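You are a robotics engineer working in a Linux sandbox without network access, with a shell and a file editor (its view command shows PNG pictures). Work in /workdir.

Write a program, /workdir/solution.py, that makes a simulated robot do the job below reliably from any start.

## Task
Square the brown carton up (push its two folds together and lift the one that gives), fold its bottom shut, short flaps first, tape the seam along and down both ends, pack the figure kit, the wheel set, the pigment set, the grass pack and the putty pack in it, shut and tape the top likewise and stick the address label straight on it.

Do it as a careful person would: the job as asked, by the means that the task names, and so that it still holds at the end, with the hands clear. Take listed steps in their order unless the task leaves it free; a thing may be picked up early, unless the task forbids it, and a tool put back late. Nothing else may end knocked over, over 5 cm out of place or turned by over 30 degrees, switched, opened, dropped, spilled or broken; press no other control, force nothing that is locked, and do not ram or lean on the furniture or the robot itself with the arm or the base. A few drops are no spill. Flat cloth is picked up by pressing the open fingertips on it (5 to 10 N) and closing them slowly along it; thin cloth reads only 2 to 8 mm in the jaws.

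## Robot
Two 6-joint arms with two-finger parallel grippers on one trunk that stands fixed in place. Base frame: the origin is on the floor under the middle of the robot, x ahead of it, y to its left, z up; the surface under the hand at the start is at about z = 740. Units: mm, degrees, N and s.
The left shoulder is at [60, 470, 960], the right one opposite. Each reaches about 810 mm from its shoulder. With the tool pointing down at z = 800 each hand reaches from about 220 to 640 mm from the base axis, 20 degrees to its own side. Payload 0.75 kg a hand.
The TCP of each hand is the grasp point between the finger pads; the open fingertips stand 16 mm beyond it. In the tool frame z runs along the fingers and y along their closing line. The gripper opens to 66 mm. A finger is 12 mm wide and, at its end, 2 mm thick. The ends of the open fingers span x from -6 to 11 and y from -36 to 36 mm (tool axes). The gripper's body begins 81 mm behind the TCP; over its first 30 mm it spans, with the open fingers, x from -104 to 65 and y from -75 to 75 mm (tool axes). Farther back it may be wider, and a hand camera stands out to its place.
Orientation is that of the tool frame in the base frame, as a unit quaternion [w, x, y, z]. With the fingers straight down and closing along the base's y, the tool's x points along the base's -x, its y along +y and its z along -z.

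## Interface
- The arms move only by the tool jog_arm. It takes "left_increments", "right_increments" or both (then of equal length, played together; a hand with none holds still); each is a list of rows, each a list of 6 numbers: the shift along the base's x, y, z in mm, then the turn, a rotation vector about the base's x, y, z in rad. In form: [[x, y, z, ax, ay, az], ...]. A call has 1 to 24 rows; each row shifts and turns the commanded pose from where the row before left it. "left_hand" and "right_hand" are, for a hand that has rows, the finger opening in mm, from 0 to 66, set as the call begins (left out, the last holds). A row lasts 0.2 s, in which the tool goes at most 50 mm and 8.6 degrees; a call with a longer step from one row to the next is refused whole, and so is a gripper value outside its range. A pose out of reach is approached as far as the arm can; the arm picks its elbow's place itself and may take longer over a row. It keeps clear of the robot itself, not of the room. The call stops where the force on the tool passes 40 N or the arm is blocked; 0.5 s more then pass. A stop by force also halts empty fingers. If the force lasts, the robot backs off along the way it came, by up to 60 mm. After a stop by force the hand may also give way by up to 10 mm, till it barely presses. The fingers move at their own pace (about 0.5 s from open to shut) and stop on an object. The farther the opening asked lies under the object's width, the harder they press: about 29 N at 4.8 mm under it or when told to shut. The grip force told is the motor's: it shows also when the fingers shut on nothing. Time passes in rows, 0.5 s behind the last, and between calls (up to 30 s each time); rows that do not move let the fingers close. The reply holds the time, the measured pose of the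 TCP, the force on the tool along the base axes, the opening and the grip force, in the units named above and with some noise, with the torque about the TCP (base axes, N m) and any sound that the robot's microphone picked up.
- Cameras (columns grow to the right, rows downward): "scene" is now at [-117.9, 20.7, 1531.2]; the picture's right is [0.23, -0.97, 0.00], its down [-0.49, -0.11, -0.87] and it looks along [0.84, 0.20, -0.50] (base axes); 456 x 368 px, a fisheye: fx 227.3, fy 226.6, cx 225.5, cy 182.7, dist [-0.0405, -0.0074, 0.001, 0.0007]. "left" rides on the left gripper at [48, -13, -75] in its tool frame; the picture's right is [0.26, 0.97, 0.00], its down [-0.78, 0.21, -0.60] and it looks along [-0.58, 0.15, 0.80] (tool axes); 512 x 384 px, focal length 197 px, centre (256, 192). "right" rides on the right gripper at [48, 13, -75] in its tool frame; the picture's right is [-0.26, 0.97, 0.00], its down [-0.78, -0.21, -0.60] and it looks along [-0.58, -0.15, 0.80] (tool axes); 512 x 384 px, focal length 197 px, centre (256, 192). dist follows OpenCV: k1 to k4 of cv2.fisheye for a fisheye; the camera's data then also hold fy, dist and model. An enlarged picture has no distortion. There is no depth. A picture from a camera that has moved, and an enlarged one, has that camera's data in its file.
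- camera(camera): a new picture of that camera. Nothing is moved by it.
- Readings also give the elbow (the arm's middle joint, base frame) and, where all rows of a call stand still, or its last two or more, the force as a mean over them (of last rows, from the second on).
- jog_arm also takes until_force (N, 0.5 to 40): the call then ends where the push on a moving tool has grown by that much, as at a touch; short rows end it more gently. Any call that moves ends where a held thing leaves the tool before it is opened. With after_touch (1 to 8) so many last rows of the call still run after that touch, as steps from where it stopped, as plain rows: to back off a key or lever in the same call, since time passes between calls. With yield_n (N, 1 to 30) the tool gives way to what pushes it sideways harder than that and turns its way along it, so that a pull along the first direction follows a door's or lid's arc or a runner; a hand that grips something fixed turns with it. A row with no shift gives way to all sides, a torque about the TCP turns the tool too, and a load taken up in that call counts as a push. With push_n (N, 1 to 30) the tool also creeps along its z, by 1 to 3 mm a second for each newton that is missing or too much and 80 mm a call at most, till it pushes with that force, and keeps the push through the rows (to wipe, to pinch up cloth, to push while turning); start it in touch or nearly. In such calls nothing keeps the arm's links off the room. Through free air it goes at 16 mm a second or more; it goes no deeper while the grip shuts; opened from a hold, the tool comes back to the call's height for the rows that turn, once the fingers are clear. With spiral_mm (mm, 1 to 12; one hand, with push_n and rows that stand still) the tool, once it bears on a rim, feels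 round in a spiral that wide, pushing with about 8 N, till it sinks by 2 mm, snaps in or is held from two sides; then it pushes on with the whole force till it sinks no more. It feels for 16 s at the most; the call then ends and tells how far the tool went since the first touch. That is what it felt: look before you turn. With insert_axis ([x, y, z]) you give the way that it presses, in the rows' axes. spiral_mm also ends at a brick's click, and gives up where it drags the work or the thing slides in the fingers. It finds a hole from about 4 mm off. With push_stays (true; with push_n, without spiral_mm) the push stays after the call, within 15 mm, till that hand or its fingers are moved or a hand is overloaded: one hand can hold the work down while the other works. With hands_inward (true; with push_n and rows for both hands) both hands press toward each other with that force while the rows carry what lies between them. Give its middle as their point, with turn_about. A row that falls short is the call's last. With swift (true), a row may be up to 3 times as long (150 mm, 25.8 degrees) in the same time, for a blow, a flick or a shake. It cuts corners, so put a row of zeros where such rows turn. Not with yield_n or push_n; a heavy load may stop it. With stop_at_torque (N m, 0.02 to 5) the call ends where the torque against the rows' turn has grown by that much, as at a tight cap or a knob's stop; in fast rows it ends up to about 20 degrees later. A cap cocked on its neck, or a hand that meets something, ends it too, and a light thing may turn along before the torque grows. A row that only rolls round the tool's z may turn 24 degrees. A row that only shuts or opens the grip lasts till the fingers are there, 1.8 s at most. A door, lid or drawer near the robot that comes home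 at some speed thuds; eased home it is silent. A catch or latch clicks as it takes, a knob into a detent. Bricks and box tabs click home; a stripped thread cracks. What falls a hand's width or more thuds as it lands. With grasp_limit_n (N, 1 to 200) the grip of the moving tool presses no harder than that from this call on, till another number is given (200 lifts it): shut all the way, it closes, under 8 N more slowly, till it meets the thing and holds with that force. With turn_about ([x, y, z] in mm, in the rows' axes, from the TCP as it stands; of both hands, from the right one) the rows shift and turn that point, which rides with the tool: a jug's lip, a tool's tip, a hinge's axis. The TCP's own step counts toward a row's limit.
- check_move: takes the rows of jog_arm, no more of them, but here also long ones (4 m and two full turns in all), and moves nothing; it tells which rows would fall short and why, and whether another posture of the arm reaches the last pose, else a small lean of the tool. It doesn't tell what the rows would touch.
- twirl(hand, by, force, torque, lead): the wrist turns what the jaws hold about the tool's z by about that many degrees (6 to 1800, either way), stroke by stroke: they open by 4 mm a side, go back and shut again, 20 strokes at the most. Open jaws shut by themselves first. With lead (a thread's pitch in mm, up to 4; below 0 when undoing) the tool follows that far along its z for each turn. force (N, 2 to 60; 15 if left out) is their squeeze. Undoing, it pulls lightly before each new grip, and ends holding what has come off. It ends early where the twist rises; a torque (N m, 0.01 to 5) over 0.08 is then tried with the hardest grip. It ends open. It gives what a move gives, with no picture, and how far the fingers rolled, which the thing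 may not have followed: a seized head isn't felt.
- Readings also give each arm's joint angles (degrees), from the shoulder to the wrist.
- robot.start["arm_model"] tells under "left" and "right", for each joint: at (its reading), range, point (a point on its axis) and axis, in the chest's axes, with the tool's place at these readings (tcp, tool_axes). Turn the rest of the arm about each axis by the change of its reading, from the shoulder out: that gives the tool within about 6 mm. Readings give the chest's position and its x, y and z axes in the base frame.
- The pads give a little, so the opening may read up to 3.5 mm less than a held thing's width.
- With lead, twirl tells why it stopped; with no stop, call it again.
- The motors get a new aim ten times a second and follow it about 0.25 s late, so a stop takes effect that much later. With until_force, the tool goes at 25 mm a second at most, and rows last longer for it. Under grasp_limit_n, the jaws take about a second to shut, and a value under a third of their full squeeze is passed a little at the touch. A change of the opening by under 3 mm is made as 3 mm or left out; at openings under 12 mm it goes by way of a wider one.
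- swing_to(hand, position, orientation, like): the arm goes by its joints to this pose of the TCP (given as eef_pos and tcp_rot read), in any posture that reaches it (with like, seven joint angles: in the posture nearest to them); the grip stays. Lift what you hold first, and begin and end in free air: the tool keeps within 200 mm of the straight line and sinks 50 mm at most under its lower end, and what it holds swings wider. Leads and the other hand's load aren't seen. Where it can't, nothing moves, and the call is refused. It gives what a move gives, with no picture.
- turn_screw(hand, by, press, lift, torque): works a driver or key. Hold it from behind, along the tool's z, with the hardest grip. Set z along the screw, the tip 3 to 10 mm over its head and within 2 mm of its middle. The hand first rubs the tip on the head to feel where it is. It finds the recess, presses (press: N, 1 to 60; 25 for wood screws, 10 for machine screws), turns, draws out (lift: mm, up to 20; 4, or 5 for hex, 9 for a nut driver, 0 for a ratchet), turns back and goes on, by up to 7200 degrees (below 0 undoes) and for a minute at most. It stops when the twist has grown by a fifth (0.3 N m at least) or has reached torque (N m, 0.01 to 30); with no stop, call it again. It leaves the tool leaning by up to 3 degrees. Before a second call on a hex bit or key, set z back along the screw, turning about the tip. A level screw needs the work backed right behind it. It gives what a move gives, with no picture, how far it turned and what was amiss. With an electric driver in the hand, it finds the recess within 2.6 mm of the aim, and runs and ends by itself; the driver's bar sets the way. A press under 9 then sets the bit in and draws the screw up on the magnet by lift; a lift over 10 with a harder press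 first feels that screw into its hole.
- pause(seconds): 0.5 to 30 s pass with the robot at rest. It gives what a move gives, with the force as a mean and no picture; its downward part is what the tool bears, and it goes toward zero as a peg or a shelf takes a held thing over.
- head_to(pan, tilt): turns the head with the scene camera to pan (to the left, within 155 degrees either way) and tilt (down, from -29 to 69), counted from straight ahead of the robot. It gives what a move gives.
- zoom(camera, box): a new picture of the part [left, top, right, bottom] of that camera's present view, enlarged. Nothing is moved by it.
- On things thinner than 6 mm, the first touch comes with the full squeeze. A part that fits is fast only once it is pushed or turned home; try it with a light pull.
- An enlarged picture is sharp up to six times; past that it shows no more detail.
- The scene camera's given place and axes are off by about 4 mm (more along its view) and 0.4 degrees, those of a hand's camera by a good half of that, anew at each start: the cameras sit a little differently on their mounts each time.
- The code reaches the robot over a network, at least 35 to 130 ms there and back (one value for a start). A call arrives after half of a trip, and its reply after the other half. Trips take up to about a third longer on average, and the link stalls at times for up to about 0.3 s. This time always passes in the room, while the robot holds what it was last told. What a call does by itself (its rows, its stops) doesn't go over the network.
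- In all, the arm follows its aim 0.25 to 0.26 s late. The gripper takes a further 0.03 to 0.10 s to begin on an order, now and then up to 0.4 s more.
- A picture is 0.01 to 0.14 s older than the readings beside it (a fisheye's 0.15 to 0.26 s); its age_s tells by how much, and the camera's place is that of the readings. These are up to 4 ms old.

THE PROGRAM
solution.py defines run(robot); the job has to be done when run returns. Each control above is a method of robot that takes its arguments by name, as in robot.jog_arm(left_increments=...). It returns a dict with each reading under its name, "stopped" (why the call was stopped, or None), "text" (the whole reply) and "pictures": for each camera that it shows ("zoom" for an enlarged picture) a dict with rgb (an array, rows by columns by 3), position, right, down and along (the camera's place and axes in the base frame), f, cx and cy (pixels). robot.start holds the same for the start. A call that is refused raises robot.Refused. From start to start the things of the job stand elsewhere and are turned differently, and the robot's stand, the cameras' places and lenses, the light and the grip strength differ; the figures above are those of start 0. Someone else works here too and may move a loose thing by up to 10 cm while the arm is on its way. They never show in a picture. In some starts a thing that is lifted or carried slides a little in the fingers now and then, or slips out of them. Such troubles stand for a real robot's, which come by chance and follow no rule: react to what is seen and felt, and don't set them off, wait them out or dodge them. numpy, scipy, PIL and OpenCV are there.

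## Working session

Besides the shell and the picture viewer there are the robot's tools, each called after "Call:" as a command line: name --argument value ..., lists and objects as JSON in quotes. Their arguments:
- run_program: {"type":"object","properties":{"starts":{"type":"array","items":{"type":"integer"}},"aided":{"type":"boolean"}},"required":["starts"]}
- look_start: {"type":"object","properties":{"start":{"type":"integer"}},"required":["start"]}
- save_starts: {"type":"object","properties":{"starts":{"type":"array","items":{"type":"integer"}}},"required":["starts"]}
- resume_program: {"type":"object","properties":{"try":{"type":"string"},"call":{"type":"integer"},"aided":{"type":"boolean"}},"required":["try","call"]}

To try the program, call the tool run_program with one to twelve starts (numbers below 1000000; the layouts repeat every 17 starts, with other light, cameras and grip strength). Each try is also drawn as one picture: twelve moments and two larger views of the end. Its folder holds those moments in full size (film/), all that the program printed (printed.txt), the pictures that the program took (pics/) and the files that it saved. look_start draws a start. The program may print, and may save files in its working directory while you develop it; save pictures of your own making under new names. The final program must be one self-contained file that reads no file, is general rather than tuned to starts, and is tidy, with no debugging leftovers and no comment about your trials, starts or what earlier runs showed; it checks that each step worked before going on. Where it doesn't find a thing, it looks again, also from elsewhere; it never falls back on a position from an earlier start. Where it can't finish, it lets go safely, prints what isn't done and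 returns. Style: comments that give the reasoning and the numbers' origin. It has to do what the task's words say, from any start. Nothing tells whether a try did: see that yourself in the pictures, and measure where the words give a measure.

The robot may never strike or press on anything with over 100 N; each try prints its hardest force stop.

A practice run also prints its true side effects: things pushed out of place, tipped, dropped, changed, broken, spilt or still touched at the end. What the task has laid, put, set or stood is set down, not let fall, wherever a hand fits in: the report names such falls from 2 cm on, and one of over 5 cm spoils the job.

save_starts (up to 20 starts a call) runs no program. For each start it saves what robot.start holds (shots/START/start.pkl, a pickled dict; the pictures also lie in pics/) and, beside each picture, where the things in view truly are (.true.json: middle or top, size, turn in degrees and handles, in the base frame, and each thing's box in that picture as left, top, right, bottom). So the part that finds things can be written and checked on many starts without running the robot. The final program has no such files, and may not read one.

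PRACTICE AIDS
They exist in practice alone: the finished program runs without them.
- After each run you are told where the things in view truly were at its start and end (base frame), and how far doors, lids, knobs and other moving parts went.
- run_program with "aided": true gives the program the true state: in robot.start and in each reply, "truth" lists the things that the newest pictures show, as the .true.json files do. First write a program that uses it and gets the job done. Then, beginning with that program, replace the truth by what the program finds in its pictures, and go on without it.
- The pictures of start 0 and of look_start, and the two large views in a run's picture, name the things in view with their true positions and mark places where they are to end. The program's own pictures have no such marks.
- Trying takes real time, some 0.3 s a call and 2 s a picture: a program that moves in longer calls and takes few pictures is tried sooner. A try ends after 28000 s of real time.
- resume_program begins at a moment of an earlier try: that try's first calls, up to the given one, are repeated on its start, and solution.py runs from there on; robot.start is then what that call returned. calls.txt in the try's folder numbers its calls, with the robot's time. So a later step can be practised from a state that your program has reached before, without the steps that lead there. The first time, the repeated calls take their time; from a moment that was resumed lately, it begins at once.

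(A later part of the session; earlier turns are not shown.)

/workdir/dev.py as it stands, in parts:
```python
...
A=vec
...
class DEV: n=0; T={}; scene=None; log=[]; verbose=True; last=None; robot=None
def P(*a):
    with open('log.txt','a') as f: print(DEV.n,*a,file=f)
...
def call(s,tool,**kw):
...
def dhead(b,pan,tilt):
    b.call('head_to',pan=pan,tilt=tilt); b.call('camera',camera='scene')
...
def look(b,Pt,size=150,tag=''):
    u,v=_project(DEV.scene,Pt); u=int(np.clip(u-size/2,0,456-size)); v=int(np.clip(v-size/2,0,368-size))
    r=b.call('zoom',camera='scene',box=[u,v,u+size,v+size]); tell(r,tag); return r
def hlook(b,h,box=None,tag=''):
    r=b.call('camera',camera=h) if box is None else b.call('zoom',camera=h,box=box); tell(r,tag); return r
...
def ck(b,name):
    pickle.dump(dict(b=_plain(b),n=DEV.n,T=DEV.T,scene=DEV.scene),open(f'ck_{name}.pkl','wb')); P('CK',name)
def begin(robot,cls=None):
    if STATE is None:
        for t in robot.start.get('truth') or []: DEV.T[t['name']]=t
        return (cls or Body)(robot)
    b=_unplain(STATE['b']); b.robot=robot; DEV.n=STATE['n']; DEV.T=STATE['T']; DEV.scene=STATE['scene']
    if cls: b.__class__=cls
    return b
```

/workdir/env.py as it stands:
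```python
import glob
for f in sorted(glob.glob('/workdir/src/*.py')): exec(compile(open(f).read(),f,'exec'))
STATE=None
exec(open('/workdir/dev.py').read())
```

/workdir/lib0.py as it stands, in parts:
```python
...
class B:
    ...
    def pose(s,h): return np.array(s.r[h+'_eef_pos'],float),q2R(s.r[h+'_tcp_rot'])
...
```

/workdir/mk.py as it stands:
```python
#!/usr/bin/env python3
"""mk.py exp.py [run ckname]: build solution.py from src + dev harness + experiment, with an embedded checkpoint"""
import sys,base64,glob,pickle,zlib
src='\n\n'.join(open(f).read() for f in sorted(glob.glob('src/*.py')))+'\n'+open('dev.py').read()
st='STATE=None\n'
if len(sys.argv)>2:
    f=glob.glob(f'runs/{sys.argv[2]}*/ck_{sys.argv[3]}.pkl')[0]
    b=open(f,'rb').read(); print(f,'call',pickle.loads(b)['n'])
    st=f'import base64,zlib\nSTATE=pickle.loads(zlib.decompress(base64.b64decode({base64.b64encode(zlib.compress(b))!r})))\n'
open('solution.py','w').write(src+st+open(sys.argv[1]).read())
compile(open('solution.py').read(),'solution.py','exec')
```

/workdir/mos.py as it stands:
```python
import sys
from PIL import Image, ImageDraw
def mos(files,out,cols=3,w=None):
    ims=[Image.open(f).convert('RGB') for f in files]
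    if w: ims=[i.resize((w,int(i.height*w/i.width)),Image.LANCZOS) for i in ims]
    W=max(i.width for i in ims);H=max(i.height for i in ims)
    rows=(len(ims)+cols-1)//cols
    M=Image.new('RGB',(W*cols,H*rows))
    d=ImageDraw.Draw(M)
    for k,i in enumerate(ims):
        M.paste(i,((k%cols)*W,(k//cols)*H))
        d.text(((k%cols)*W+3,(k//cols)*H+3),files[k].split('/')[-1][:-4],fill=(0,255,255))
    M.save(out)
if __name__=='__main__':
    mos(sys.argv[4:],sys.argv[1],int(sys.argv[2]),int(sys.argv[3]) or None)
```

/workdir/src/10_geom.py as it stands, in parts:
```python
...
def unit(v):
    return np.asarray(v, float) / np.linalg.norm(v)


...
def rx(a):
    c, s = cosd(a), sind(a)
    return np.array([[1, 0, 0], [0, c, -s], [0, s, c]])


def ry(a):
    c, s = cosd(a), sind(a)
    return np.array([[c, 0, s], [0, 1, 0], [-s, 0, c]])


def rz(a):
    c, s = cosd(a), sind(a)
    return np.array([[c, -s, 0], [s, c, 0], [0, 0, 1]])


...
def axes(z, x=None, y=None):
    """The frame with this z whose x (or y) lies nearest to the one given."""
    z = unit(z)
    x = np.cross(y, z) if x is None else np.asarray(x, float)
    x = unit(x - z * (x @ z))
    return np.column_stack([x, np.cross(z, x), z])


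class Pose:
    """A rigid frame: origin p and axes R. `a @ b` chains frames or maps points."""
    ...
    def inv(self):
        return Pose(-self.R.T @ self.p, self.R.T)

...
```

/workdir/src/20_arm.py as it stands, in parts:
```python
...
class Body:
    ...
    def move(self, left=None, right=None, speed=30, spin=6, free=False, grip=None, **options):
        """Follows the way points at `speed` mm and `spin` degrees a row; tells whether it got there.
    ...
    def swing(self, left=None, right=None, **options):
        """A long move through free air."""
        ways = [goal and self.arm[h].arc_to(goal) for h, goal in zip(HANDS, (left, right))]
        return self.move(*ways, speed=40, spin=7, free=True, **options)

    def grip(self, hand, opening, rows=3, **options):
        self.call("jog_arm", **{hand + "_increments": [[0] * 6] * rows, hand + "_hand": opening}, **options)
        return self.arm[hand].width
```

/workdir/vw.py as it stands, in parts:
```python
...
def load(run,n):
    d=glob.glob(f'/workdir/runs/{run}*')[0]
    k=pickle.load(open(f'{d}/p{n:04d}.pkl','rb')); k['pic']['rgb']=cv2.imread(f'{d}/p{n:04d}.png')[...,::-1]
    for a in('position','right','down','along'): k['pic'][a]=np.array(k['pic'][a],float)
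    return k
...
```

View /workdir/v/a.png

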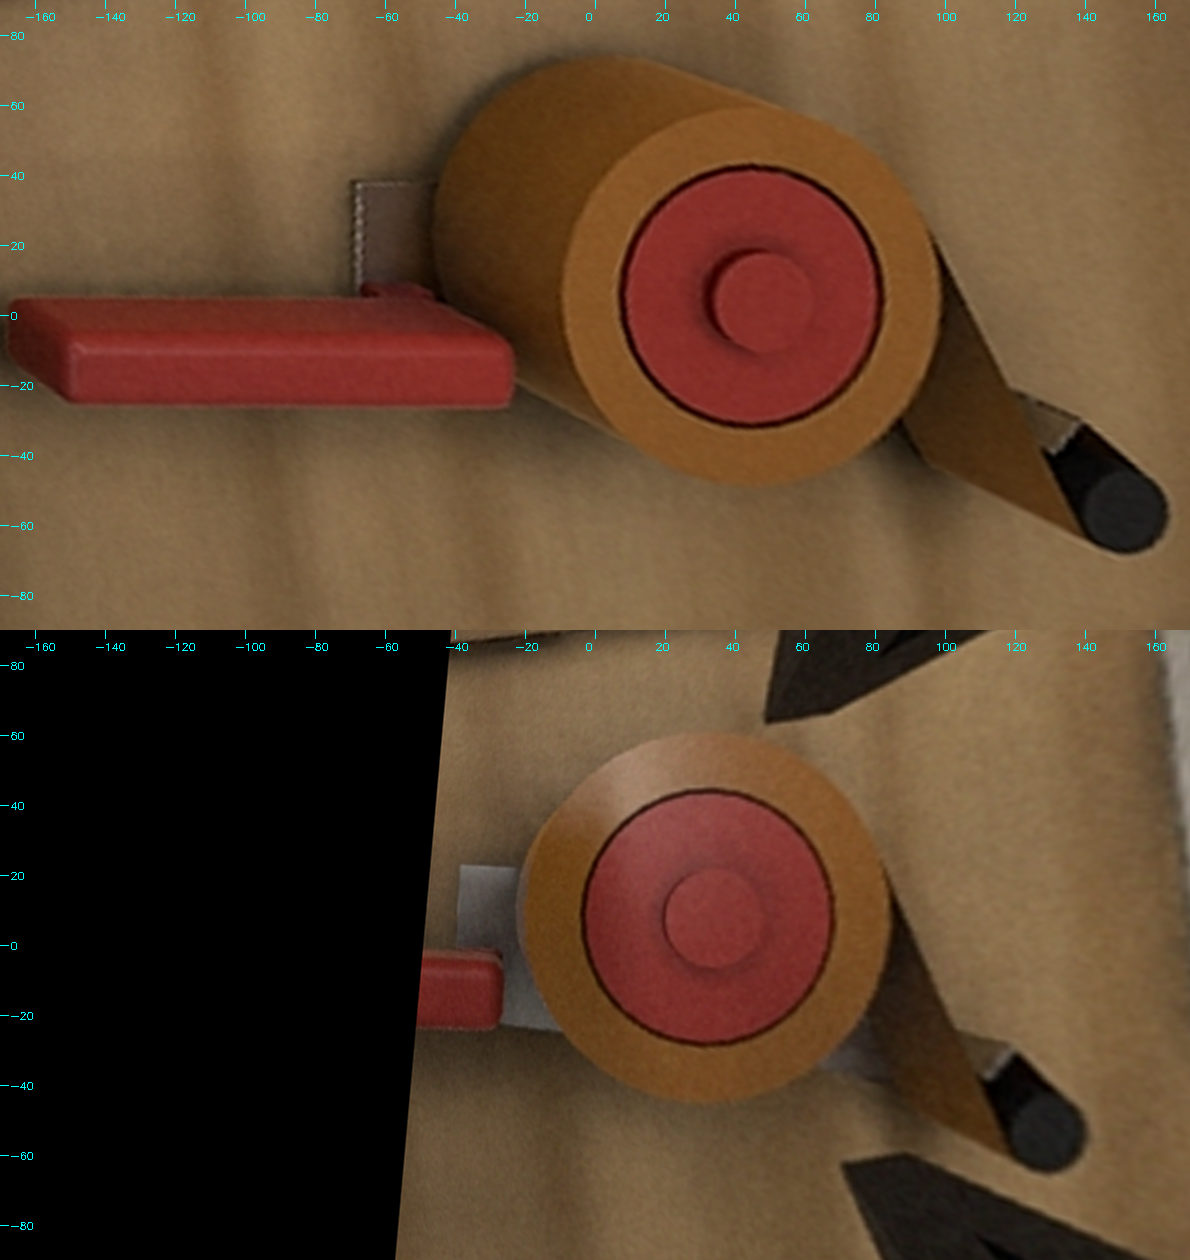

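```bash
cd /workdir
cat > e1.py <<'E'
def run(robot):
    b=begin(robot); L,R=b.arm['left'],b.arm['right']
    dhead(b,-20,50)
    G=Pose(A(394,-433,769),rz(-10))
    RR=axes(-Z,y=G.R[:,1])
    p=G@A(-50,-17,0)
    b.swing(left=Pose(A(320,300,1000),axes(-Z,y=Y)),right=Pose(p+100*Z,RR),grip={'right':50})
    hlook(b,'right')
    b.move(right=Pose(p+2*Z,RR),speed=15)
    ck(b,'a')
    b.grip('right',0,rows=5)
    hlook(b,'right')
    b.move(right=Pose(p+30*Z,RR),speed=6)
    hlook(b,'right'); look(b,G.p,110)
    b.move(right=Pose(p+120*Z,RR),speed=10)
    hlook(b,'right'); look(b,G.p+60*Z,110)
    b.move(right=Pose(p+280*Z,RR),speed=15)
    hlook(b,'right'); look(b,G.p+160*Z,130)
    ck(b,'b')
E
python3 mk.py e1.py
```

```text
(no output)
```

Call:
run_program --starts '[0]' --aided true

```text
start 0: the program ran to its end; ended at 16 s after 16 calls; force stops 0; side effects: tape gun is still touched; picture: runs/019_start0/film.png
truly, at the start (base frame, mm): brown carton middle [365.0, -65.0, 742.0], turned -90.0 degrees; figure kit middle [318.0, 117.0, 753.0], turned 177.0 degrees; brown carton inside top [325.0, -65.0, 818.0], turned -90.0 degrees; wheel set middle [320.0, 228.0, 755.0], turned 90.0 degrees; pigment set middle [486.0, 243.0, 757.0], turned -48.0 degrees; grass pack middle [476.0, 85.0, 752.0], turned -24.0 degrees; putty pack middle [620.0, 138.0, 754.0], turned 61.0 degrees; address label middle [580.0, -10.0, 815.0], turned -90.0 degrees; brown carton back bottom flap middle [281.0, -215.0, 751.0], turned to 0.0 degrees (shut 90.0, open 0.0); brown carton back wall middle [365.0, -215.0, 751.0], turned to 178.0 degrees (shut 90.0, open 0.0); brown carton front bottom flap middle [281.0, -65.0, 742.0], turned to 0.0 degrees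 (shut 90.0, open 0.0); brown carton left bottom flap middle [285.0, -30.0, 748.0], turned to 0.0 degrees (shut 90.0, open 0.0); brown carton left wall middle [365.0, -30.0, 748.0], turned to 2.0 degrees (shut 90.0, open 0.0); brown carton back top flap middle [449.0, -215.0, 751.0], turned to 0.0 degrees (shut 90.0, open 0.0); brown carton front top flap middle [449.0, -65.0, 742.0], turned to 0.0 degrees (shut 90.0, open 0.0); brown carton left top flap middle [445.0, -30.0, 748.0], turned to 0.0 degrees (shut 90.0, open 0.0)
truly, at the end (base frame, mm): brown carton middle [365.0, -65.0, 742.0], turned -90.0 degrees; figure kit middle [318.0, 117.0, 753.0], turned 177.0 degrees; brown carton inside top [325.0, -65.0, 818.0], turned -90.0 degrees; wheel set middle [320.0, 228.0, 755.0], turned 90.0 degrees; pigment set middle [486.0, 243.0, 757.0], turned -48.0 degrees; grass pack middle [476.0, 85.0, 752.0], turned -24.0 degrees; putty pack middle [620.0, 138.0, 754.0], turned 61.0 degrees; address label middle [580.0, -10.0, 815.0], turned -90.0 degrees; red tape gun middle [391.0, -433.0, 1007.0], turned -10.0 degrees; brown carton right wall middle [365.0, -250.0, 744.0], turned to 2.0 degrees (shut 90.0, open 0.0); brown carton back wall middle [365.0, -215.0, 751.0], turned to 178.0 degrees (shut 90.0, open 0.0); brown carton back bottom flap middle [281.0, -215.0, 751.0], turned to 0.0 degrees (shut 90.0, open 0.0); brown carton back top flap middle [449.0, -215.0, 751.0], turned to 0.0 degrees (shut 90.0, open 0.0); brown carton left bottom flap middle [285.0, -30.0, 748.0], turned to 0.0 degrees (shut 90.0, open 0.0); brown carton left wall middle [365.0, -30.0, 748.0], turned to 2.0 degrees (shut 90.0, open 0.0); brown carton left top flap middle [445.0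, -30.0, 748.0], turned to 0.0 degrees (shut 90.0, open 0.0)
truly, parts that move: brown carton back bottom flap turns from 90 (shut) to 0 (open) degrees: 0 at the start, 0 to 0 on the way, 0 at the end; brown carton back wall turns from 90 (shut) to 0 (open) degrees: 178 at the start, 178 to 178 on the way, 178 at the end; brown carton front bottom flap turns from 90 (shut) to 0 (open) degrees: 0 at the start, 0 to 0 on the way, 0 at the end; brown carton left bottom flap turns from 90 (shut) to 0 (open) degrees: 0 at the start, 0 to 0 on the way, 0 at the end; brown carton left wall turns from 90 (shut) to 0 (open) degrees: 2 at the start, 2 to 2 on the way, 2 at the end; brown carton back top flap turns from 90 (shut) to 0 (open) degrees: 0 at the start, 0 to 0 on the way, 0 at the end; brown carton front top flap turns from 90 (shut) to 0 (open) degrees: 0 at the start, 0 to 0 on the way, 0 at the end; brown carton left top flap turns from 90 (shut) to 0 (open) degrees: 0 at the start, 0 to 0 on the way, 0 at the end
```

```bash
cd /workdir && N=8 ./L 4 420
```

```text
/workdir/runs/019_start0/
3 l [ 322  300 1000] e [ 2.3 -0.3 -0.2] [0 0 0] F [ 8 -6  2] o 66.0 q [ 33  -7 110   0  77  33]
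3 r [ 342 -440  864] e [ 0.2  1.  -5.5] [0 1 0] F [10  1 -2] o 49.9 q [  6   0 131   0  50  16]
4 T  C[365, -65, 742] yaw-90 tilt0 In[325, -65, 818] bB=0 bt=0 bw=178 fB=0 gun[394, -433, 769] -10 0 rB=-0 rt=-0 rw=2
5 r [ 340 -441  769] e [-1.3 -0.1 -2.3] [0 0 0] F [0 1 3] o 49.9 q [  6  16 136   0  29  16]
5 CK a
6 r grip 0 -> 21.7
7 T  C[365, -65, 742] yaw-90 tilt0 In[325, -65, 818] bB=0 bt=0 bw=178 fB=0 ft=0 gun[394, -432, 769] -9 0 rt=-0 rw=2
8 r [ 339 -442  794] e [-3.1 -0.8 -4.8] [0 1 0] F [ -1   0 -12] o 21.7 q [  6  11 135   0  35  16]
9 T  C[365, -65, 742] yaw-90 tilt0 In[325, -65, 818] bB=0 bt=0 bw=178 fB=0 ft=0 gun[394, -430, 787] -7 8 rB=-0 rw=2
10 T  C[365, -65, 742] yaw-90 tilt0 In[325, -65, 818] bB=0 bt=0 bw=178 fB=0 ft=0 gun[394, -430, 787] -7 8 rB=-0 rw=2
11 r [ 339 -442  885] e [-2.8 -1.2 -4.4] [0 1 0] F [  2   1 -12] o 21.7 q [  6  -3 130   0  55  16]
12 T  C[365, -65, 742] yaw-90 tilt0 In[325, -65, 818] bB=0 bt=0 bw=178 fB=0 gun[390, -432, 849] -9 37 rB=-0 rt=-0 rw=2
13 T  C[365, -65, 742] yaw-90 tilt0 In[325, -65, 818] bB=0 bt=0 bw=178 fB=0 gun[390, -432, 849] -9 37 rB=-0 rt=-0 rw=2
14 r [ 340 -442 1044] e [-1.7 -0.6 -5.1] [0 1 0] F [  3   0 -10] o 21.7 q [  6 -14 108   0  87  16]
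15 T  C[365, -65, 742] yaw-90 tilt0 In[325, -65, 818] bB=0 bt=0 bw=178 gun[391, -433, 1007] -10 38 lB=0 lw=2 rB=-0 rw=2
16 T  C[365, -65, 742] yaw-90 tilt0 In[325, -65, 818] bB=0 bt=0 bw=178 gun[391, -433, 1007] -10 39 lB=0 lt=0 lw=2 rw=2
16 CK b
```

View /workdir/v/a.png

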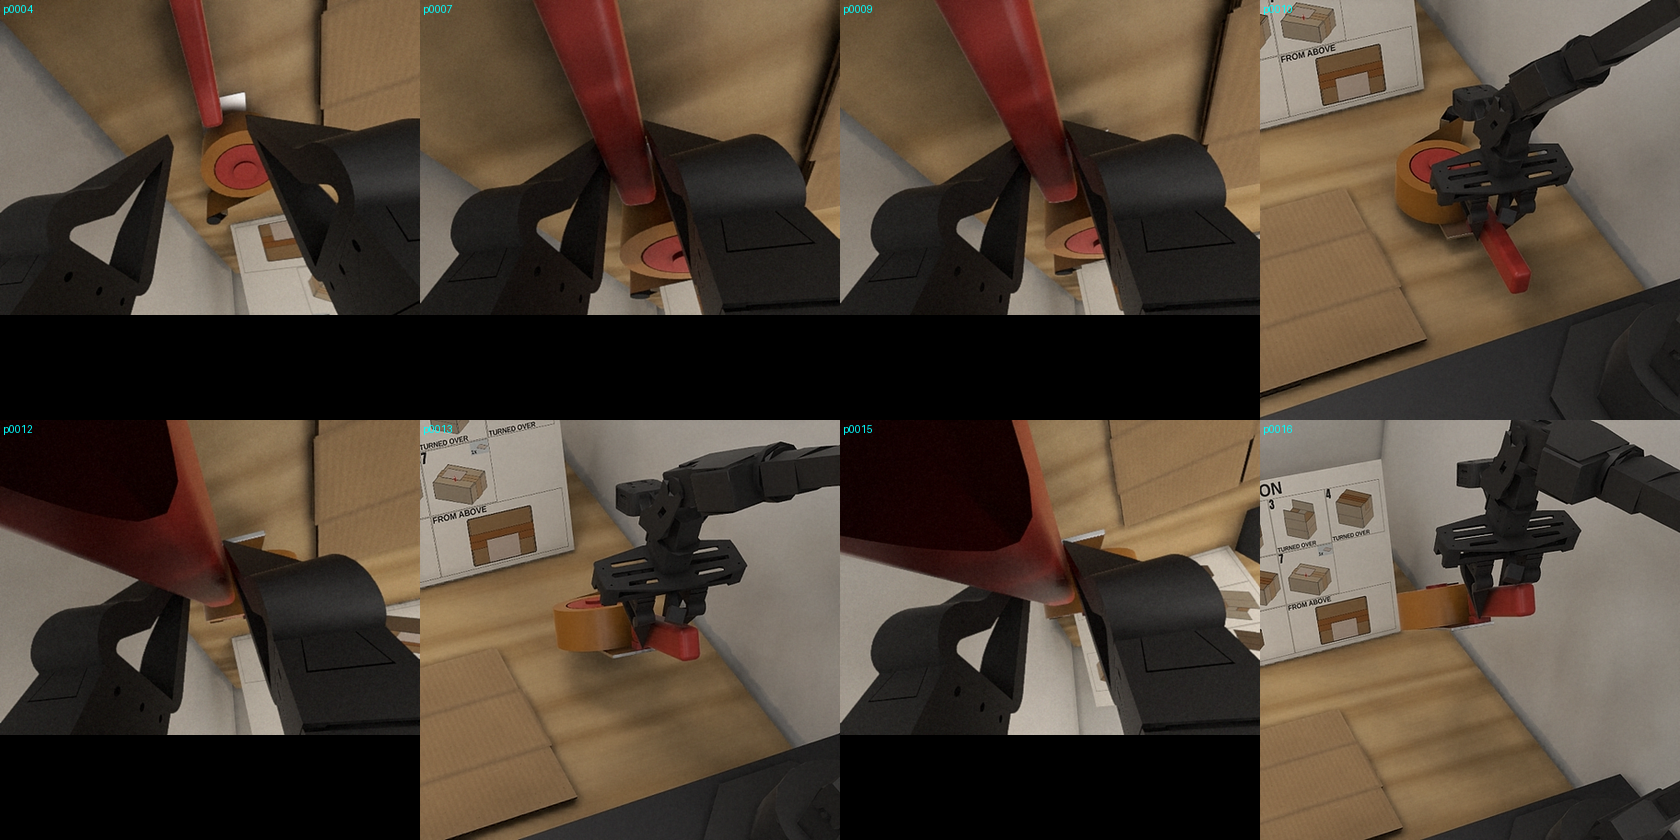

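```bash
cd /workdir && cat > e1.py <<'E'
def gun(b,tag=''):
    t=DEV.T['red tape gun']; P(tag,{k:v for k,v in t.items() if k!='name'})
def run(robot):
    b=begin(robot); L,R=b.arm['left'],b.arm['right']
    dhead(b,-20,45)
    G=Pose(A(394,-433,769),rz(-10))
    RR=axes(-Z,y=G.R[:,1])
    p=G@A(-95,-17,0)
    b.swing(left=Pose(A(320,300,1000),axes(-Z,y=Y)),right=Pose(p+100*Z,RR),grip={'right':50})
    b.move(right=Pose(p+8*Z,RR),speed=15)
    ck(b,'a')
    b.grip('right',0,rows=5)
    b.move(right=Pose(p+120*Z+20*X,RR),speed=10)
    hlook(b,'right'); gun(b)
    b.move(right=Pose(p+220*Z+80*X,RR),speed=10)
    hlook(b,'right'); gun(b)
    b.move(right=Pose(p+320*Z+100*X,RR),speed=10)
    hlook(b,'right'); gun(b); look(b,G.p+200*Z,150)
    ck(b,'b')
    b.move(right=Pose(A(400,-250,1090),axes(-Z,y=Y)),speed=20)
    hlook(b,'right'); gun(b); look(b,A(400,-250,980),150)
    b.move(right=Pose(A(400,-250,1090),ry(25)@axes(-Z,y=Y)),spin=3)
    hlook(b,'right'); gun(b); look(b,A(400,-250,980),150)
    ck(b,'c')
E
python3 mk.py e1.py
```

```text
(no output)
```

Call:
run_program --starts '[0]' --aided true

```text
start 0: the program crashed; ended at 20 s after 15 calls; force stops 0; side effects: tape gun is still touched; picture: runs/020_start0/film.png
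truly, at the start (base frame, mm): brown carton middle [365.0, -65.0, 742.0], turned -90.0 degrees; figure kit middle [318.0, 117.0, 753.0], turned 177.0 degrees; brown carton inside top [325.0, -65.0, 818.0], turned -90.0 degrees; wheel set middle [320.0, 228.0, 755.0], turned 90.0 degrees; pigment set middle [486.0, 243.0, 757.0], turned -48.0 degrees; grass pack middle [476.0, 85.0, 752.0], turned -24.0 degrees; putty pack middle [620.0, 138.0, 754.0], turned 61.0 degrees; address label middle [580.0, -10.0, 815.0], turned -90.0 degrees; brown carton back bottom flap middle [281.0, -215.0, 751.0], turned to 0.0 degrees (shut 90.0, open 0.0); brown carton back wall middle [365.0, -215.0, 751.0], turned to 178.0 degrees (shut 90.0, open 0.0); brown carton front bottom flap middle [281.0, -65.0, 742.0], turned to 0.0 degrees (shut 90.0, open 0.0); brown carton left bottom flap middle [285.0, -30.0, 748.0], turned to 0.0 degrees (shut 90.0, open 0.0); brown carton left wall middle [365.0, -30.0, 748.0], turned to 2.0 degrees (shut 90.0, open 0.0); brown carton back top flap middle [449.0, -215.0, 751.0], turned to 0.0 degrees (shut 90.0, open 0.0); brown carton front top flap middle [449.0, -65.0, 742.0], turned to 0.0 degrees (shut 90.0, open 0.0); brown carton left top flap middle [445.0, -30.0, 748.0], turned to 0.0 degrees (shut 90.0, open 0.0)
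truly, at the end (base frame, mm): brown carton middle [365.0, -65.0, 742.0], turned -90.0 degrees; figure kit middle [318.0, 117.0, 753.0], turned 177.0 degrees; brown carton inside top [325.0, -65.0, 818.0], turned -90.0 degrees; wheel set middle [320.0, 228.0, 755.0], turned 90.0 degrees; pigment set middle [486.0, 243.0, 757.0], turned -48.0 degrees; grass pack middle [476.0, 85.0, 752.0], turned -24.0 degrees; putty pack middle [620.0, 138.0, 754.0], turned 61.0 degrees; address label middle [580.0, -10.0, 815.0], turned -90.0 degrees; red tape gun middle [444.0, -227.0, 984.0], turned -1.0 degrees; brown carton back wall middle [365.0, -215.0, 751.0], turned to 178.0 degrees (shut 90.0, open 0.0); brown carton back top flap middle [449.0, -215.0, 751.0], turned to 0.0 degrees (shut 90.0, open 0.0); brown carton back bottom flap middle [281.0, -215.0, 751.0], turned to 0.0 degrees (shut 90.0, open 0.0); brown carton front top flap middle [449.0, -65.0, 742.0], turned to 0.0 degrees (shut 90.0, open 0.0); brown carton left wall middle [365.0, -30.0, 748.0], turned to 2.0 degrees (shut 90.0, open 0.0); brown carton left top flap middle [445.0, -30.0, 748.0], turned to 0.0 degrees (shut 90.0, open 0.0); brown carton front bottom flap middle [281.0, -65.0, 742.0], turned to 0.0 degrees (shut 90.0, open 0.0)
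truly, parts that move: brown carton back bottom flap turns from 90 (shut) to 0 (open) degrees: 0 at the start, 0 to 0 on the way, 0 at the end; brown carton back wall turns from 90 (shut) to 0 (open) degrees: 178 at the start, 178 to 178 on the way, 178 at the end; brown carton front bottom flap turns from 90 (shut) to 0 (open) degrees: 0 at the start, 0 to 0 on the way, 0 at the end; brown carton left bottom flap turns from 90 (shut) to 0 (open) degrees: 0 at the start, 0 to 0 on the way, 0 at the end; brown carton left wall turns from 90 (shut) to 0 (open) degrees: 2 at the start, 2 to 2 on the way, 2 at the end; brown carton back top flap turns from 90 (shut) to 0 (open) degrees: 0 at the start, 0 to 0 on the way, 0 at the end; brown carton front top flap turns from 90 (shut) to 0 (open) degrees: 0 at the start, 0 to 0 on the way, 0 at the end; brown carton left top flap turns from 90 (shut) to 0 (open) degrees: 0 at the start, 0 to 0 on the way, 0 at the end
Traceback (most recent call last):
  File "solution.py", line 376, in run
    b.move(right=Pose(A(400,-250,1090),ry(25)@axes(-Z,y=Y)),spin=3)
    ~~~~~~^^^^^^^^^^^^^^^^^^^^^^^^^^^^^^^^^^^^^^^^^^^^^^^^^^^^^^^^^
  File "solution.py", line 305, in move
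    ok=_move(s,left,right,**kw)
  File "solution.py", line 246, in move
    step = arm.sent.step_to(arm.command(goal))
                            ~~~~~~~~~~~^^^^^^
  File "solution.py", line 196, in command
    raise Trouble(f"the {self.hand} hand can't reach {np.round(goal.p)} {q}")
<run_path>.Trouble: the right hand can't reach [ 400. -250. 1090.] [ 27.4  26.2  50.6  13.7 124.9  33.1]
```

```bash
cd /workdir && N=8 ./L 4 420 | grep -v " T "
```

```text
/workdir/runs/020_start0/
3 l [ 322  300 1000] e [ 2.5 -0.4 -0. ] [0 0 0] F [ 8 -6  2] o 66.0 q [ 33  -7 110   0  78  33]
3 r [ 299 -432  864] e [ 1.2  1.6 -4.5] [0 0 0] F [10  2 -2] o 49.9 q [  9  -7 139   0  49  20]
4 r [ 296 -434  774] e [-1.8 -0.4 -2.6] [0 1 0] F [2 2 5] o 49.9 q [  9  10 144   0  26  19]
4 CK a
5 r grip 0 -> 22.0
6 r [ 314 -434  884] e [-3.7 -0.4 -4.6] [0 1 0] F [  1   1 -11] o 21.7 q [  8  -7 135   0  54  18]
7  {'centre': [404.0, -428.0, 832.0], 'size': [307.0, 125.0, 58.0], 'yaw': -8.0, 'tilt': 27, 'foot_top_z': [735.0, 929.0], 'handles': [[320.0, -434.0, 875.0]], 'n': 7}
8 r [ 375 -433  984] e [-2.4 -0.2 -5.2] [0 1 0] F [-9 -1 -7] o 21.7 q [  7  -5 111   0  76  17]
9  {'centre': [424.0, -425.0, 884.0], 'size': [307.0, 125.0, 58.0], 'yaw': -11.0, 'tilt': 63, 'foot_top_z': [732.0, 1036.0], 'handles': [[381.0, -434.0, 968.0]], 'n': 9}
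10 r [ 396 -433 1083] e [-1.9  0.1 -5.9] [0 1 0] F [-10  -1 -11] o 21.7 q [ 6 -3 90  0 95 16]
11  {'centre': [445.0, -426.0, 983.0], 'size': [307.0, 125.0, 58.0], 'yaw': -12.0, 'tilt': 64, 'foot_top_z': [831.0, 1135.0], 'handles': [[401.0, -434.0, 1067.0]], 'n': 11}
12 CK b
13 r [ 397 -248 1084] e [-2.7  1.8 -6.1] [-1  1  0] F [-10  -7 -12] o 21.7 q [33 10 73  0 99 33]
14  {'centre': [444.0, -227.0, 984.0], 'size': [307.0, 125.0, 58.0], 'yaw': -1.0, 'tilt': 64, 'foot_top_z': [832.0, 1135.0], 'handles': [[403.0, -244.0, 1068.0]], 'n': 14}
```

View /workdir/v/a.png

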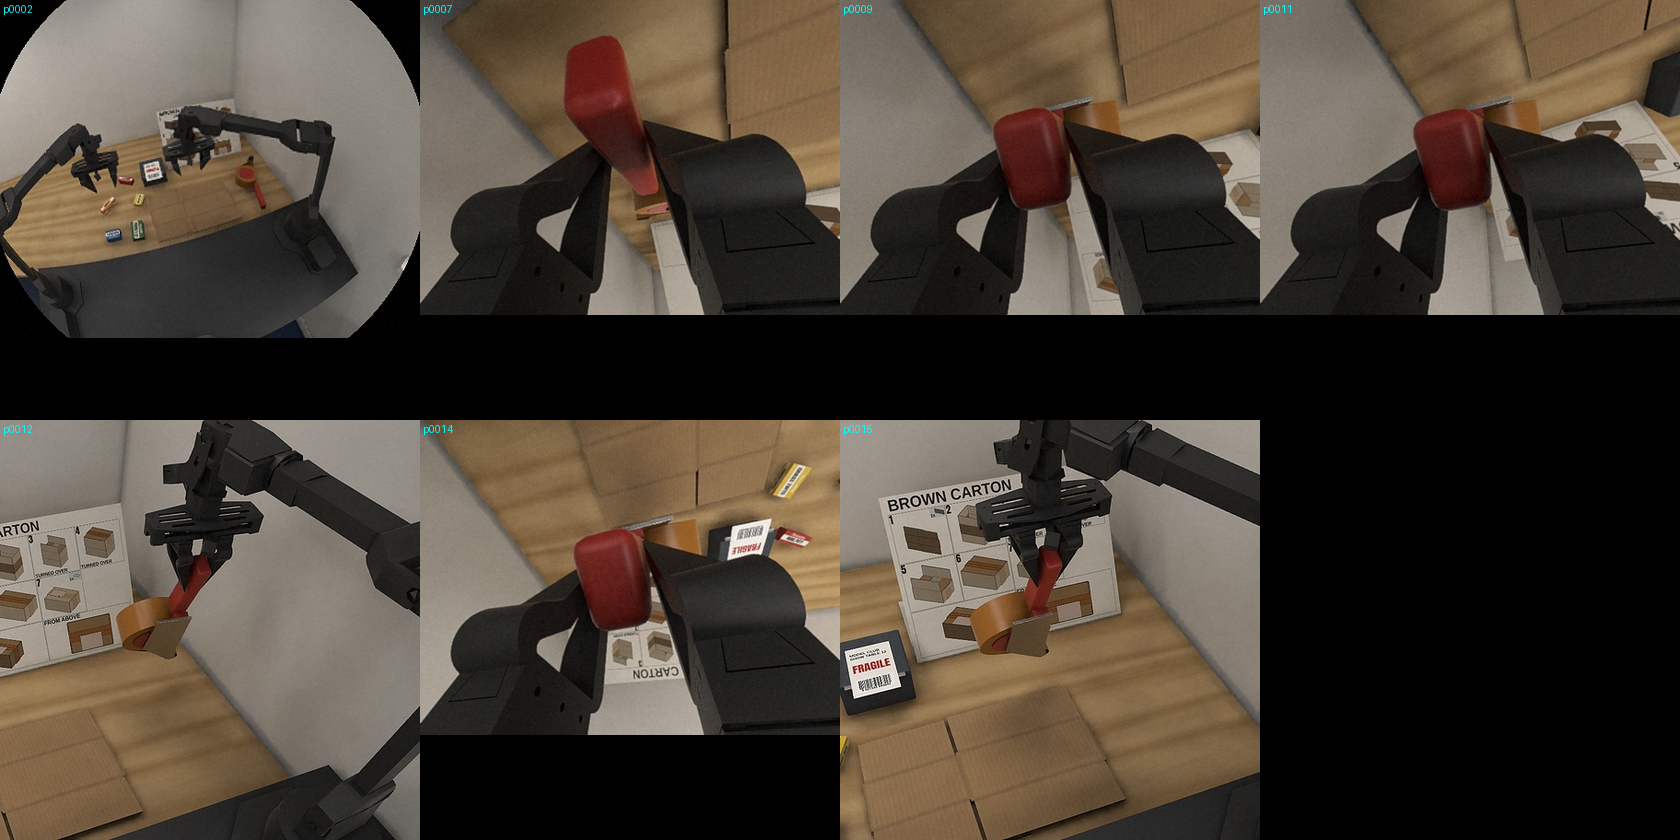

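```bash
cd /workdir
cat >> dev.py <<'E'
def true_gun(b,h='right',fresh=True):
    if fresh: b.call('zoom',camera=h,box=[0,0,512,384])
    t=DEV.T['red tape gun']; c=A(*t['centre']); d=unit(c-A(*t['handles'][0]))
    z=unit(np.cross(d,b.arm[h].pose.R[:,1])); R=np.column_stack([d,np.cross(z,d),z])@rz(-10.6)
    G=Pose(c,R); rel=b.arm[h].pose.inv()@G
    P('gun',t['n'],'roller',G@A(142,-52,0),'x',(R[:,0]*100).round(),'in hand: roller',rel@A(142,-52,0),'handle',rel@A(-93.4,-17.5,0),'swing %.0f lean %.0f'%(np.degrees(np.arctan2(rel.R[0,0],rel.R[2,0])),np.degrees(np.arcsin(rel.R[1,0]))))
    return G
E
cat > e1.py <<'E'
def run(robot):
    b=begin(robot); L,R=b.arm['left'],b.arm['right']
    true_gun(b)
    RR=axes(-Z,y=Y); p=A(400,-280,1090)
    b.move(right=[Pose(p,rz(a)@RR) for a in (0,-60,-120,-180)],spin=7)
    G=true_gun(b)
    b.move(right=Pose(p-40*X,ry(-26)@rz(180)@RR),spin=4,free=True)
    G=true_gun(b)
    rel=R.pose.inv()@G
    Gw=axes(X*-1,x=-Z)
    def at(pt,lean=0): 
        Rg=rx(-lean)@Gw
        return Pose(A(*pt)-Rg@A(142,-52,0),Rg)@rel.inv()
    b.move(right=at((365,-270,800)),speed=15,free=True)
    G=true_gun(b); rel=R.pose.inv()@G
    b.move(right=at((365,-270,780)),speed=15,free=True)
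    G=true_gun(b); look(b,A(365,-270,800),100)
    ck(b,'a')
    b.move(right=at((365,-270,760)),speed=4)
    G=true_gun(b); look(b,A(365,-270,800),100)
    for y in (-250,-200,-130):
        b.move(right=at((365,y,760)),speed=5)
        G=true_gun(b); look(b,A(365,-230,790),100)
    ck(b,'b')
    b.move(right=at((365,-110,790)),speed=5)
    G=true_gun(b); look(b,A(365,-200,790),100)
E
python3 mk.py e1.py 020 b
```

```text
runs/020_start0/ck_b.pkl call 12
```

Call:
resume_program --try "020_start0" --call 12 --aided true

```text
start 0: the program crashed; ended at 23 s after 2 calls; force stops 0; side effects: tape gun is still touched; picture: runs/021_start0/film.png
truly, at the start (base frame, mm): brown carton middle [365.0, -65.0, 742.0], turned -90.0 degrees; figure kit middle [318.0, 117.0, 753.0], turned 177.0 degrees; brown carton inside top [325.0, -65.0, 818.0], turned -90.0 degrees; wheel set middle [320.0, 228.0, 755.0], turned 90.0 degrees; pigment set middle [486.0, 243.0, 757.0], turned -48.0 degrees; grass pack middle [476.0, 85.0, 752.0], turned -24.0 degrees; putty pack middle [620.0, 138.0, 754.0], turned 61.0 degrees; address label middle [580.0, -10.0, 815.0], turned -90.0 degrees; brown carton back bottom flap middle [281.0, -215.0, 751.0], turned to 0.0 degrees (shut 90.0, open 0.0); brown carton back wall middle [365.0, -215.0, 751.0], turned to 178.0 degrees (shut 90.0, open 0.0); brown carton front bottom flap middle [281.0, -65.0, 742.0], turned to 0.0 degrees (shut 90.0, open 0.0); brown carton left bottom flap middle [285.0, -30.0, 748.0], turned to 0.0 degrees (shut 90.0, open 0.0); brown carton left wall middle [365.0, -30.0, 748.0], turned to 2.0 degrees (shut 90.0, open 0.0); brown carton back top flap middle [449.0, -215.0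, 751.0], turned to 0.0 degrees (shut 90.0, open 0.0); brown carton front top flap middle [449.0, -65.0, 742.0], turned to 0.0 degrees (shut 90.0, open 0.0); brown carton left top flap middle [445.0, -30.0, 748.0], turned to 0.0 degrees (shut 90.0, open 0.0)
truly, at the end (base frame, mm): brown carton middle [365.0, -65.0, 742.0], turned -90.0 degrees; figure kit middle [318.0, 117.0, 753.0], turned 177.0 degrees; brown carton inside top [325.0, -65.0, 818.0], turned -90.0 degrees; wheel set middle [320.0, 228.0, 755.0], turned 90.0 degrees; pigment set middle [486.0, 243.0, 757.0], turned -48.0 degrees; grass pack middle [476.0, 85.0, 752.0], turned -24.0 degrees; putty pack middle [620.0, 138.0, 754.0], turned 61.0 degrees; address label middle [580.0, -10.0, 815.0], turned -90.0 degrees; red tape gun middle [398.0, -318.0, 981.0], turned -115.0 degrees; brown carton back wall middle [365.0, -215.0, 751.0], turned to 178.0 degrees (shut 90.0, open 0.0); brown carton back top flap middle [449.0, -215.0, 751.0], turned to 0.0 degrees (shut 90.0, open 0.0); brown carton right wall middle [365.0, -250.0, 744.0], turned to 2.0 degrees (shut 90.0, open 0.0); brown carton back bottom flap middle [281.0, -215.0, 751.0], turned to 0.0 degrees (shut 90.0, open 0.0); brown carton front top flap middle [449.0, -65.0, 742.0], turned to 0.0 degrees (shut 90.0, open 0.0); brown carton left wall middle [365.0, -30.0, 748.0], turned to 2.0 degrees (shut 90.0, open 0.0); brown carton left top flap middle [445.0, -30.0, 748.0], turned to 0.0 degrees (shut 90.0, open 0.0)
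truly, parts that move: brown carton back bottom flap turns from 90 (shut) to 0 (open) degrees: 0 at the start, 0 to 0 on the way, 0 at the end; brown carton back wall turns from 90 (shut) to 0 (open) degrees: 178 at the start, 178 to 178 on the way, 178 at the end; brown carton front bottom flap turns from 90 (shut) to 0 (open) degrees: 0 at the start, 0 to 0 on the way, 0 at the end; brown carton left bottom flap turns from 90 (shut) to 0 (open) degrees: 0 at the start, 0 to 0 on the way, 0 at the end; brown carton left wall turns from 90 (shut) to 0 (open) degrees: 2 at the start, 2 to 2 on the way, 2 at the end; brown carton back top flap turns from 90 (shut) to 0 (open) degrees: 0 at the start, 0 to 0 on the way, 0 at the end; brown carton front top flap turns from 90 (shut) to 0 (open) degrees: 0 at the start, 0 to 0 on the way, 0 at the end; brown carton left top flap turns from 90 (shut) to 0 (open) degrees: 0 at the start, 0 to 0 on the way, 0 at the end
Traceback (most recent call last):
  File "solution.py", line 367, in run
    b.move(right=[Pose(p,rz(a)@RR) for a in (0,-60,-120,-180)],spin=7)
    ~~~~~~^^^^^^^^^^^^^^^^^^^^^^^^^^^^^^^^^^^^^^^^^^^^^^^^^^^^^^^^^^^^
  File "solution.py", line 305, in move
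    ok=_move(s,left,right,**kw)
  File "solution.py", line 246, in move
    step = arm.sent.step_to(arm.command(goal))
                            ~~~~~~~~~~~^^^^^^
  File "solution.py", line 196, in command
    raise Trouble(f"the {self.hand} hand can't reach {np.round(goal.p)} {q}")
<run_path>.Trouble: the right hand can't reach [ 400. -280. 1090.] [ 29.2   6.2  76.5   0.   97.3 175.9]
```

```bash
cd /workdir && cat > S <<'E'
#!/bin/bash
# S [cols w]: log + mosaic of scene zooms only
d=$(ls -dt /workdir/runs/*/ | head -1); echo $d; cat $d/log.txt | cut -c1-${W:-240}
f=$(python3 - <<P
import pickle,glob
print(' '.join([f[:-3]+'png' for f in sorted(glob.glob('$d/p*.pkl')) if (lambda k:k.get('box') not in (None,[0,0,512,384]) or k['camera']!='scene' and 'box' not in k)(pickle.load(open(f,'rb'))['kw'])][-${N:-12}:]))
P
); [ -n "$f" ] && python3 /workdir/mos.py /workdir/v/a.png ${1:-4} ${2:-380} $f
E
chmod +x S; ./S 3 456
```

```text
/workdir/runs/021_start0/
13 gun 13 roller [ 497.4 -491.1  857. ] x [ 44. -10. -89.] in hand: roller [-114.4  -37.3  224.5] handle [-5.8  0.2 16.1] swing -28 lean -1
```

View /workdir/v/a.png

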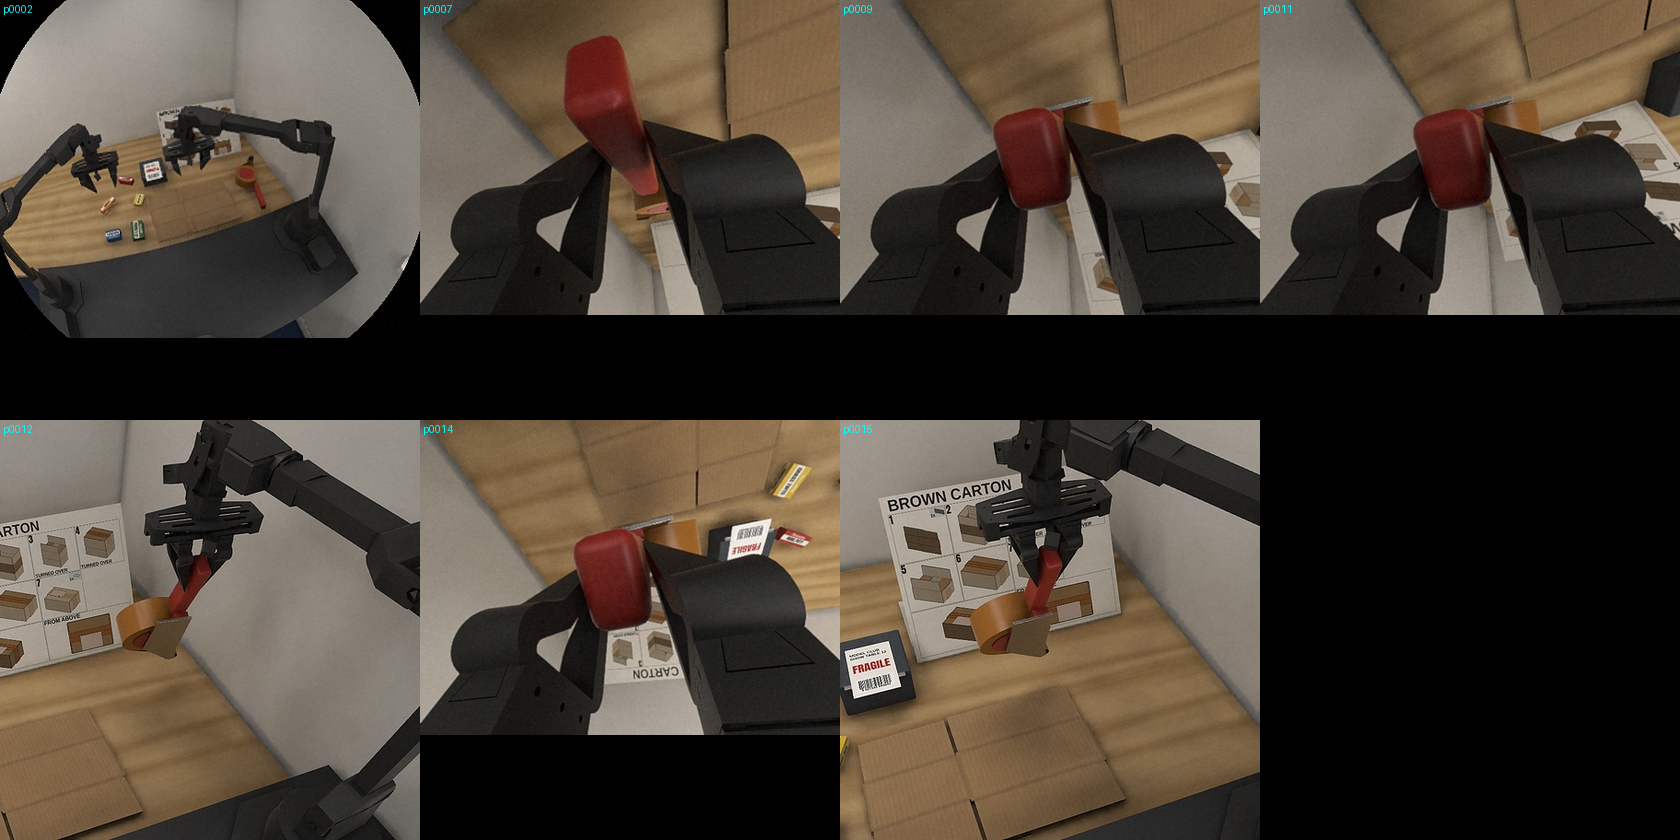

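```bash
cd /workdir && sed -i 's/(0,-60,-120,-180)/(0,60,120,180)/' e1.py && sed -i 's/^P$/P/; s/^); \[ -n/); python3 -c "import cv2,numpy;cv2.imwrite(\\"\/workdir\/v\/a.png\\",numpy.zeros((8,8)))"; [ -n/' S && python3 mk.py e1.py 020 b
```

```text
runs/020_start0/ck_b.pkl call 12
```

Call:
resume_program --try "020_start0" --call 12 --aided true

```text
start 0: the program ran to its end; ended at 43 s after 26 calls; force stops 0; side effects: tape gun is still touched; picture: runs/022_start0/film.png
truly, at the start (base frame, mm): brown carton middle [365.0, -65.0, 742.0], turned -90.0 degrees; figure kit middle [318.0, 117.0, 753.0], turned 177.0 degrees; brown carton inside top [325.0, -65.0, 818.0], turned -90.0 degrees; wheel set middle [320.0, 228.0, 755.0], turned 90.0 degrees; pigment set middle [486.0, 243.0, 757.0], turned -48.0 degrees; grass pack middle [476.0, 85.0, 752.0], turned -24.0 degrees; putty pack middle [620.0, 138.0, 754.0], turned 61.0 degrees; address label middle [580.0, -10.0, 815.0], turned -90.0 degrees; brown carton back bottom flap middle [281.0, -215.0, 751.0], turned to 0.0 degrees (shut 90.0, open 0.0); brown carton back wall middle [365.0, -215.0, 751.0], turned to 178.0 degrees (shut 90.0, open 0.0); brown carton front bottom flap middle [281.0, -65.0, 742.0], turned to 0.0 degrees (shut 90.0, open 0.0); brown carton left bottom flap middle [285.0, -30.0, 748.0], turned to 0.0 degrees (shut 90.0, open 0.0); brown carton left wall middle [365.0, -30.0, 748.0], turned to 2.0 degrees (shut 90.0, open 0.0); brown carton back top flap middle [449.0, -215.0, 751.0], turned to 0.0 degrees (shut 90.0, open 0.0); brown carton front top flap middle [449.0, -65.0, 742.0], turned to 0.0 degrees (shut 90.0, open 0.0); brown carton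 left top flap middle [445.0, -30.0, 748.0], turned to 0.0 degrees (shut 90.0, open 0.0)
truly, at the end (base frame, mm): brown carton middle [365.0, -65.0, 742.0], turned -90.0 degrees; figure kit middle [318.0, 117.0, 753.0], turned 177.0 degrees; brown carton inside top [325.0, -65.0, 818.0], turned -90.0 degrees; wheel set middle [320.0, 228.0, 755.0], turned 90.0 degrees; pigment set middle [486.0, 243.0, 757.0], turned -48.0 degrees; grass pack middle [476.0, 85.0, 752.0], turned -24.0 degrees; putty pack middle [620.0, 138.0, 754.0], turned 61.0 degrees; address label middle [580.0, -10.0, 815.0], turned -90.0 degrees; red tape gun middle [363.0, -159.0, 930.0], turned 141.0 degrees; brown carton back wall middle [365.0, -215.0, 751.0], turned to 178.0 degrees (shut 90.0, open 0.0); brown carton back bottom flap middle [281.0, -215.0, 751.0], turned to 0.0 degrees (shut 90.0, open 0.0); brown carton back top flap middle [449.0, -215.0, 751.0], turned to 0.0 degrees (shut 90.0, open 0.0); brown carton left wall middle [365.0, -30.0, 748.0], turned to 2.0 degrees (shut 90.0, open 0.0); brown carton front bottom flap middle [281.0, -65.0, 742.0], turned to 0.0 degrees (shut 90.0, open 0.0); brown carton front top flap middle [449.0, -65.0, 742.0], turned to -0.0 degrees (shut 90.0, open 0.0); brown carton left bottom flap middle [285.0, -30.0, 748.0], turned to 0.0 degrees (shut 90.0, open 0.0)
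truly, parts that move: brown carton back bottom flap turns from 90 (shut) to 0 (open) degrees: 0 at the start, 0 to 0 on the way, 0 at the end; brown carton back wall turns from 90 (shut) to 0 (open) degrees: 178 at the start, 178 to 178 on the way, 178 at the end; brown carton front bottom flap turns from 90 (shut) to 0 (open) degrees: 0 at the start, 0 to 0 on the way, 0 at the end; brown carton left bottom flap turns from 90 (shut) to 0 (open) degrees: 0 at the start, 0 to 0 on the way, 0 at the end; brown carton left wall turns from 90 (shut) to 0 (open) degrees: 2 at the start, 2 to 2 on the way, 2 at the end; brown carton back top flap turns from 90 (shut) to 0 (open) degrees: 0 at the start, 0 to 0 on the way, 0 at the end; brown carton front top flap turns from 90 (shut) to 0 (open) degrees: 0 at the start, 0 to 0 on the way, -0 at the end; brown carton left top flap turns from 90 (shut) to 0 (open) degrees: 0 at the start, 0 to 0 on the way, 0 at the end
```

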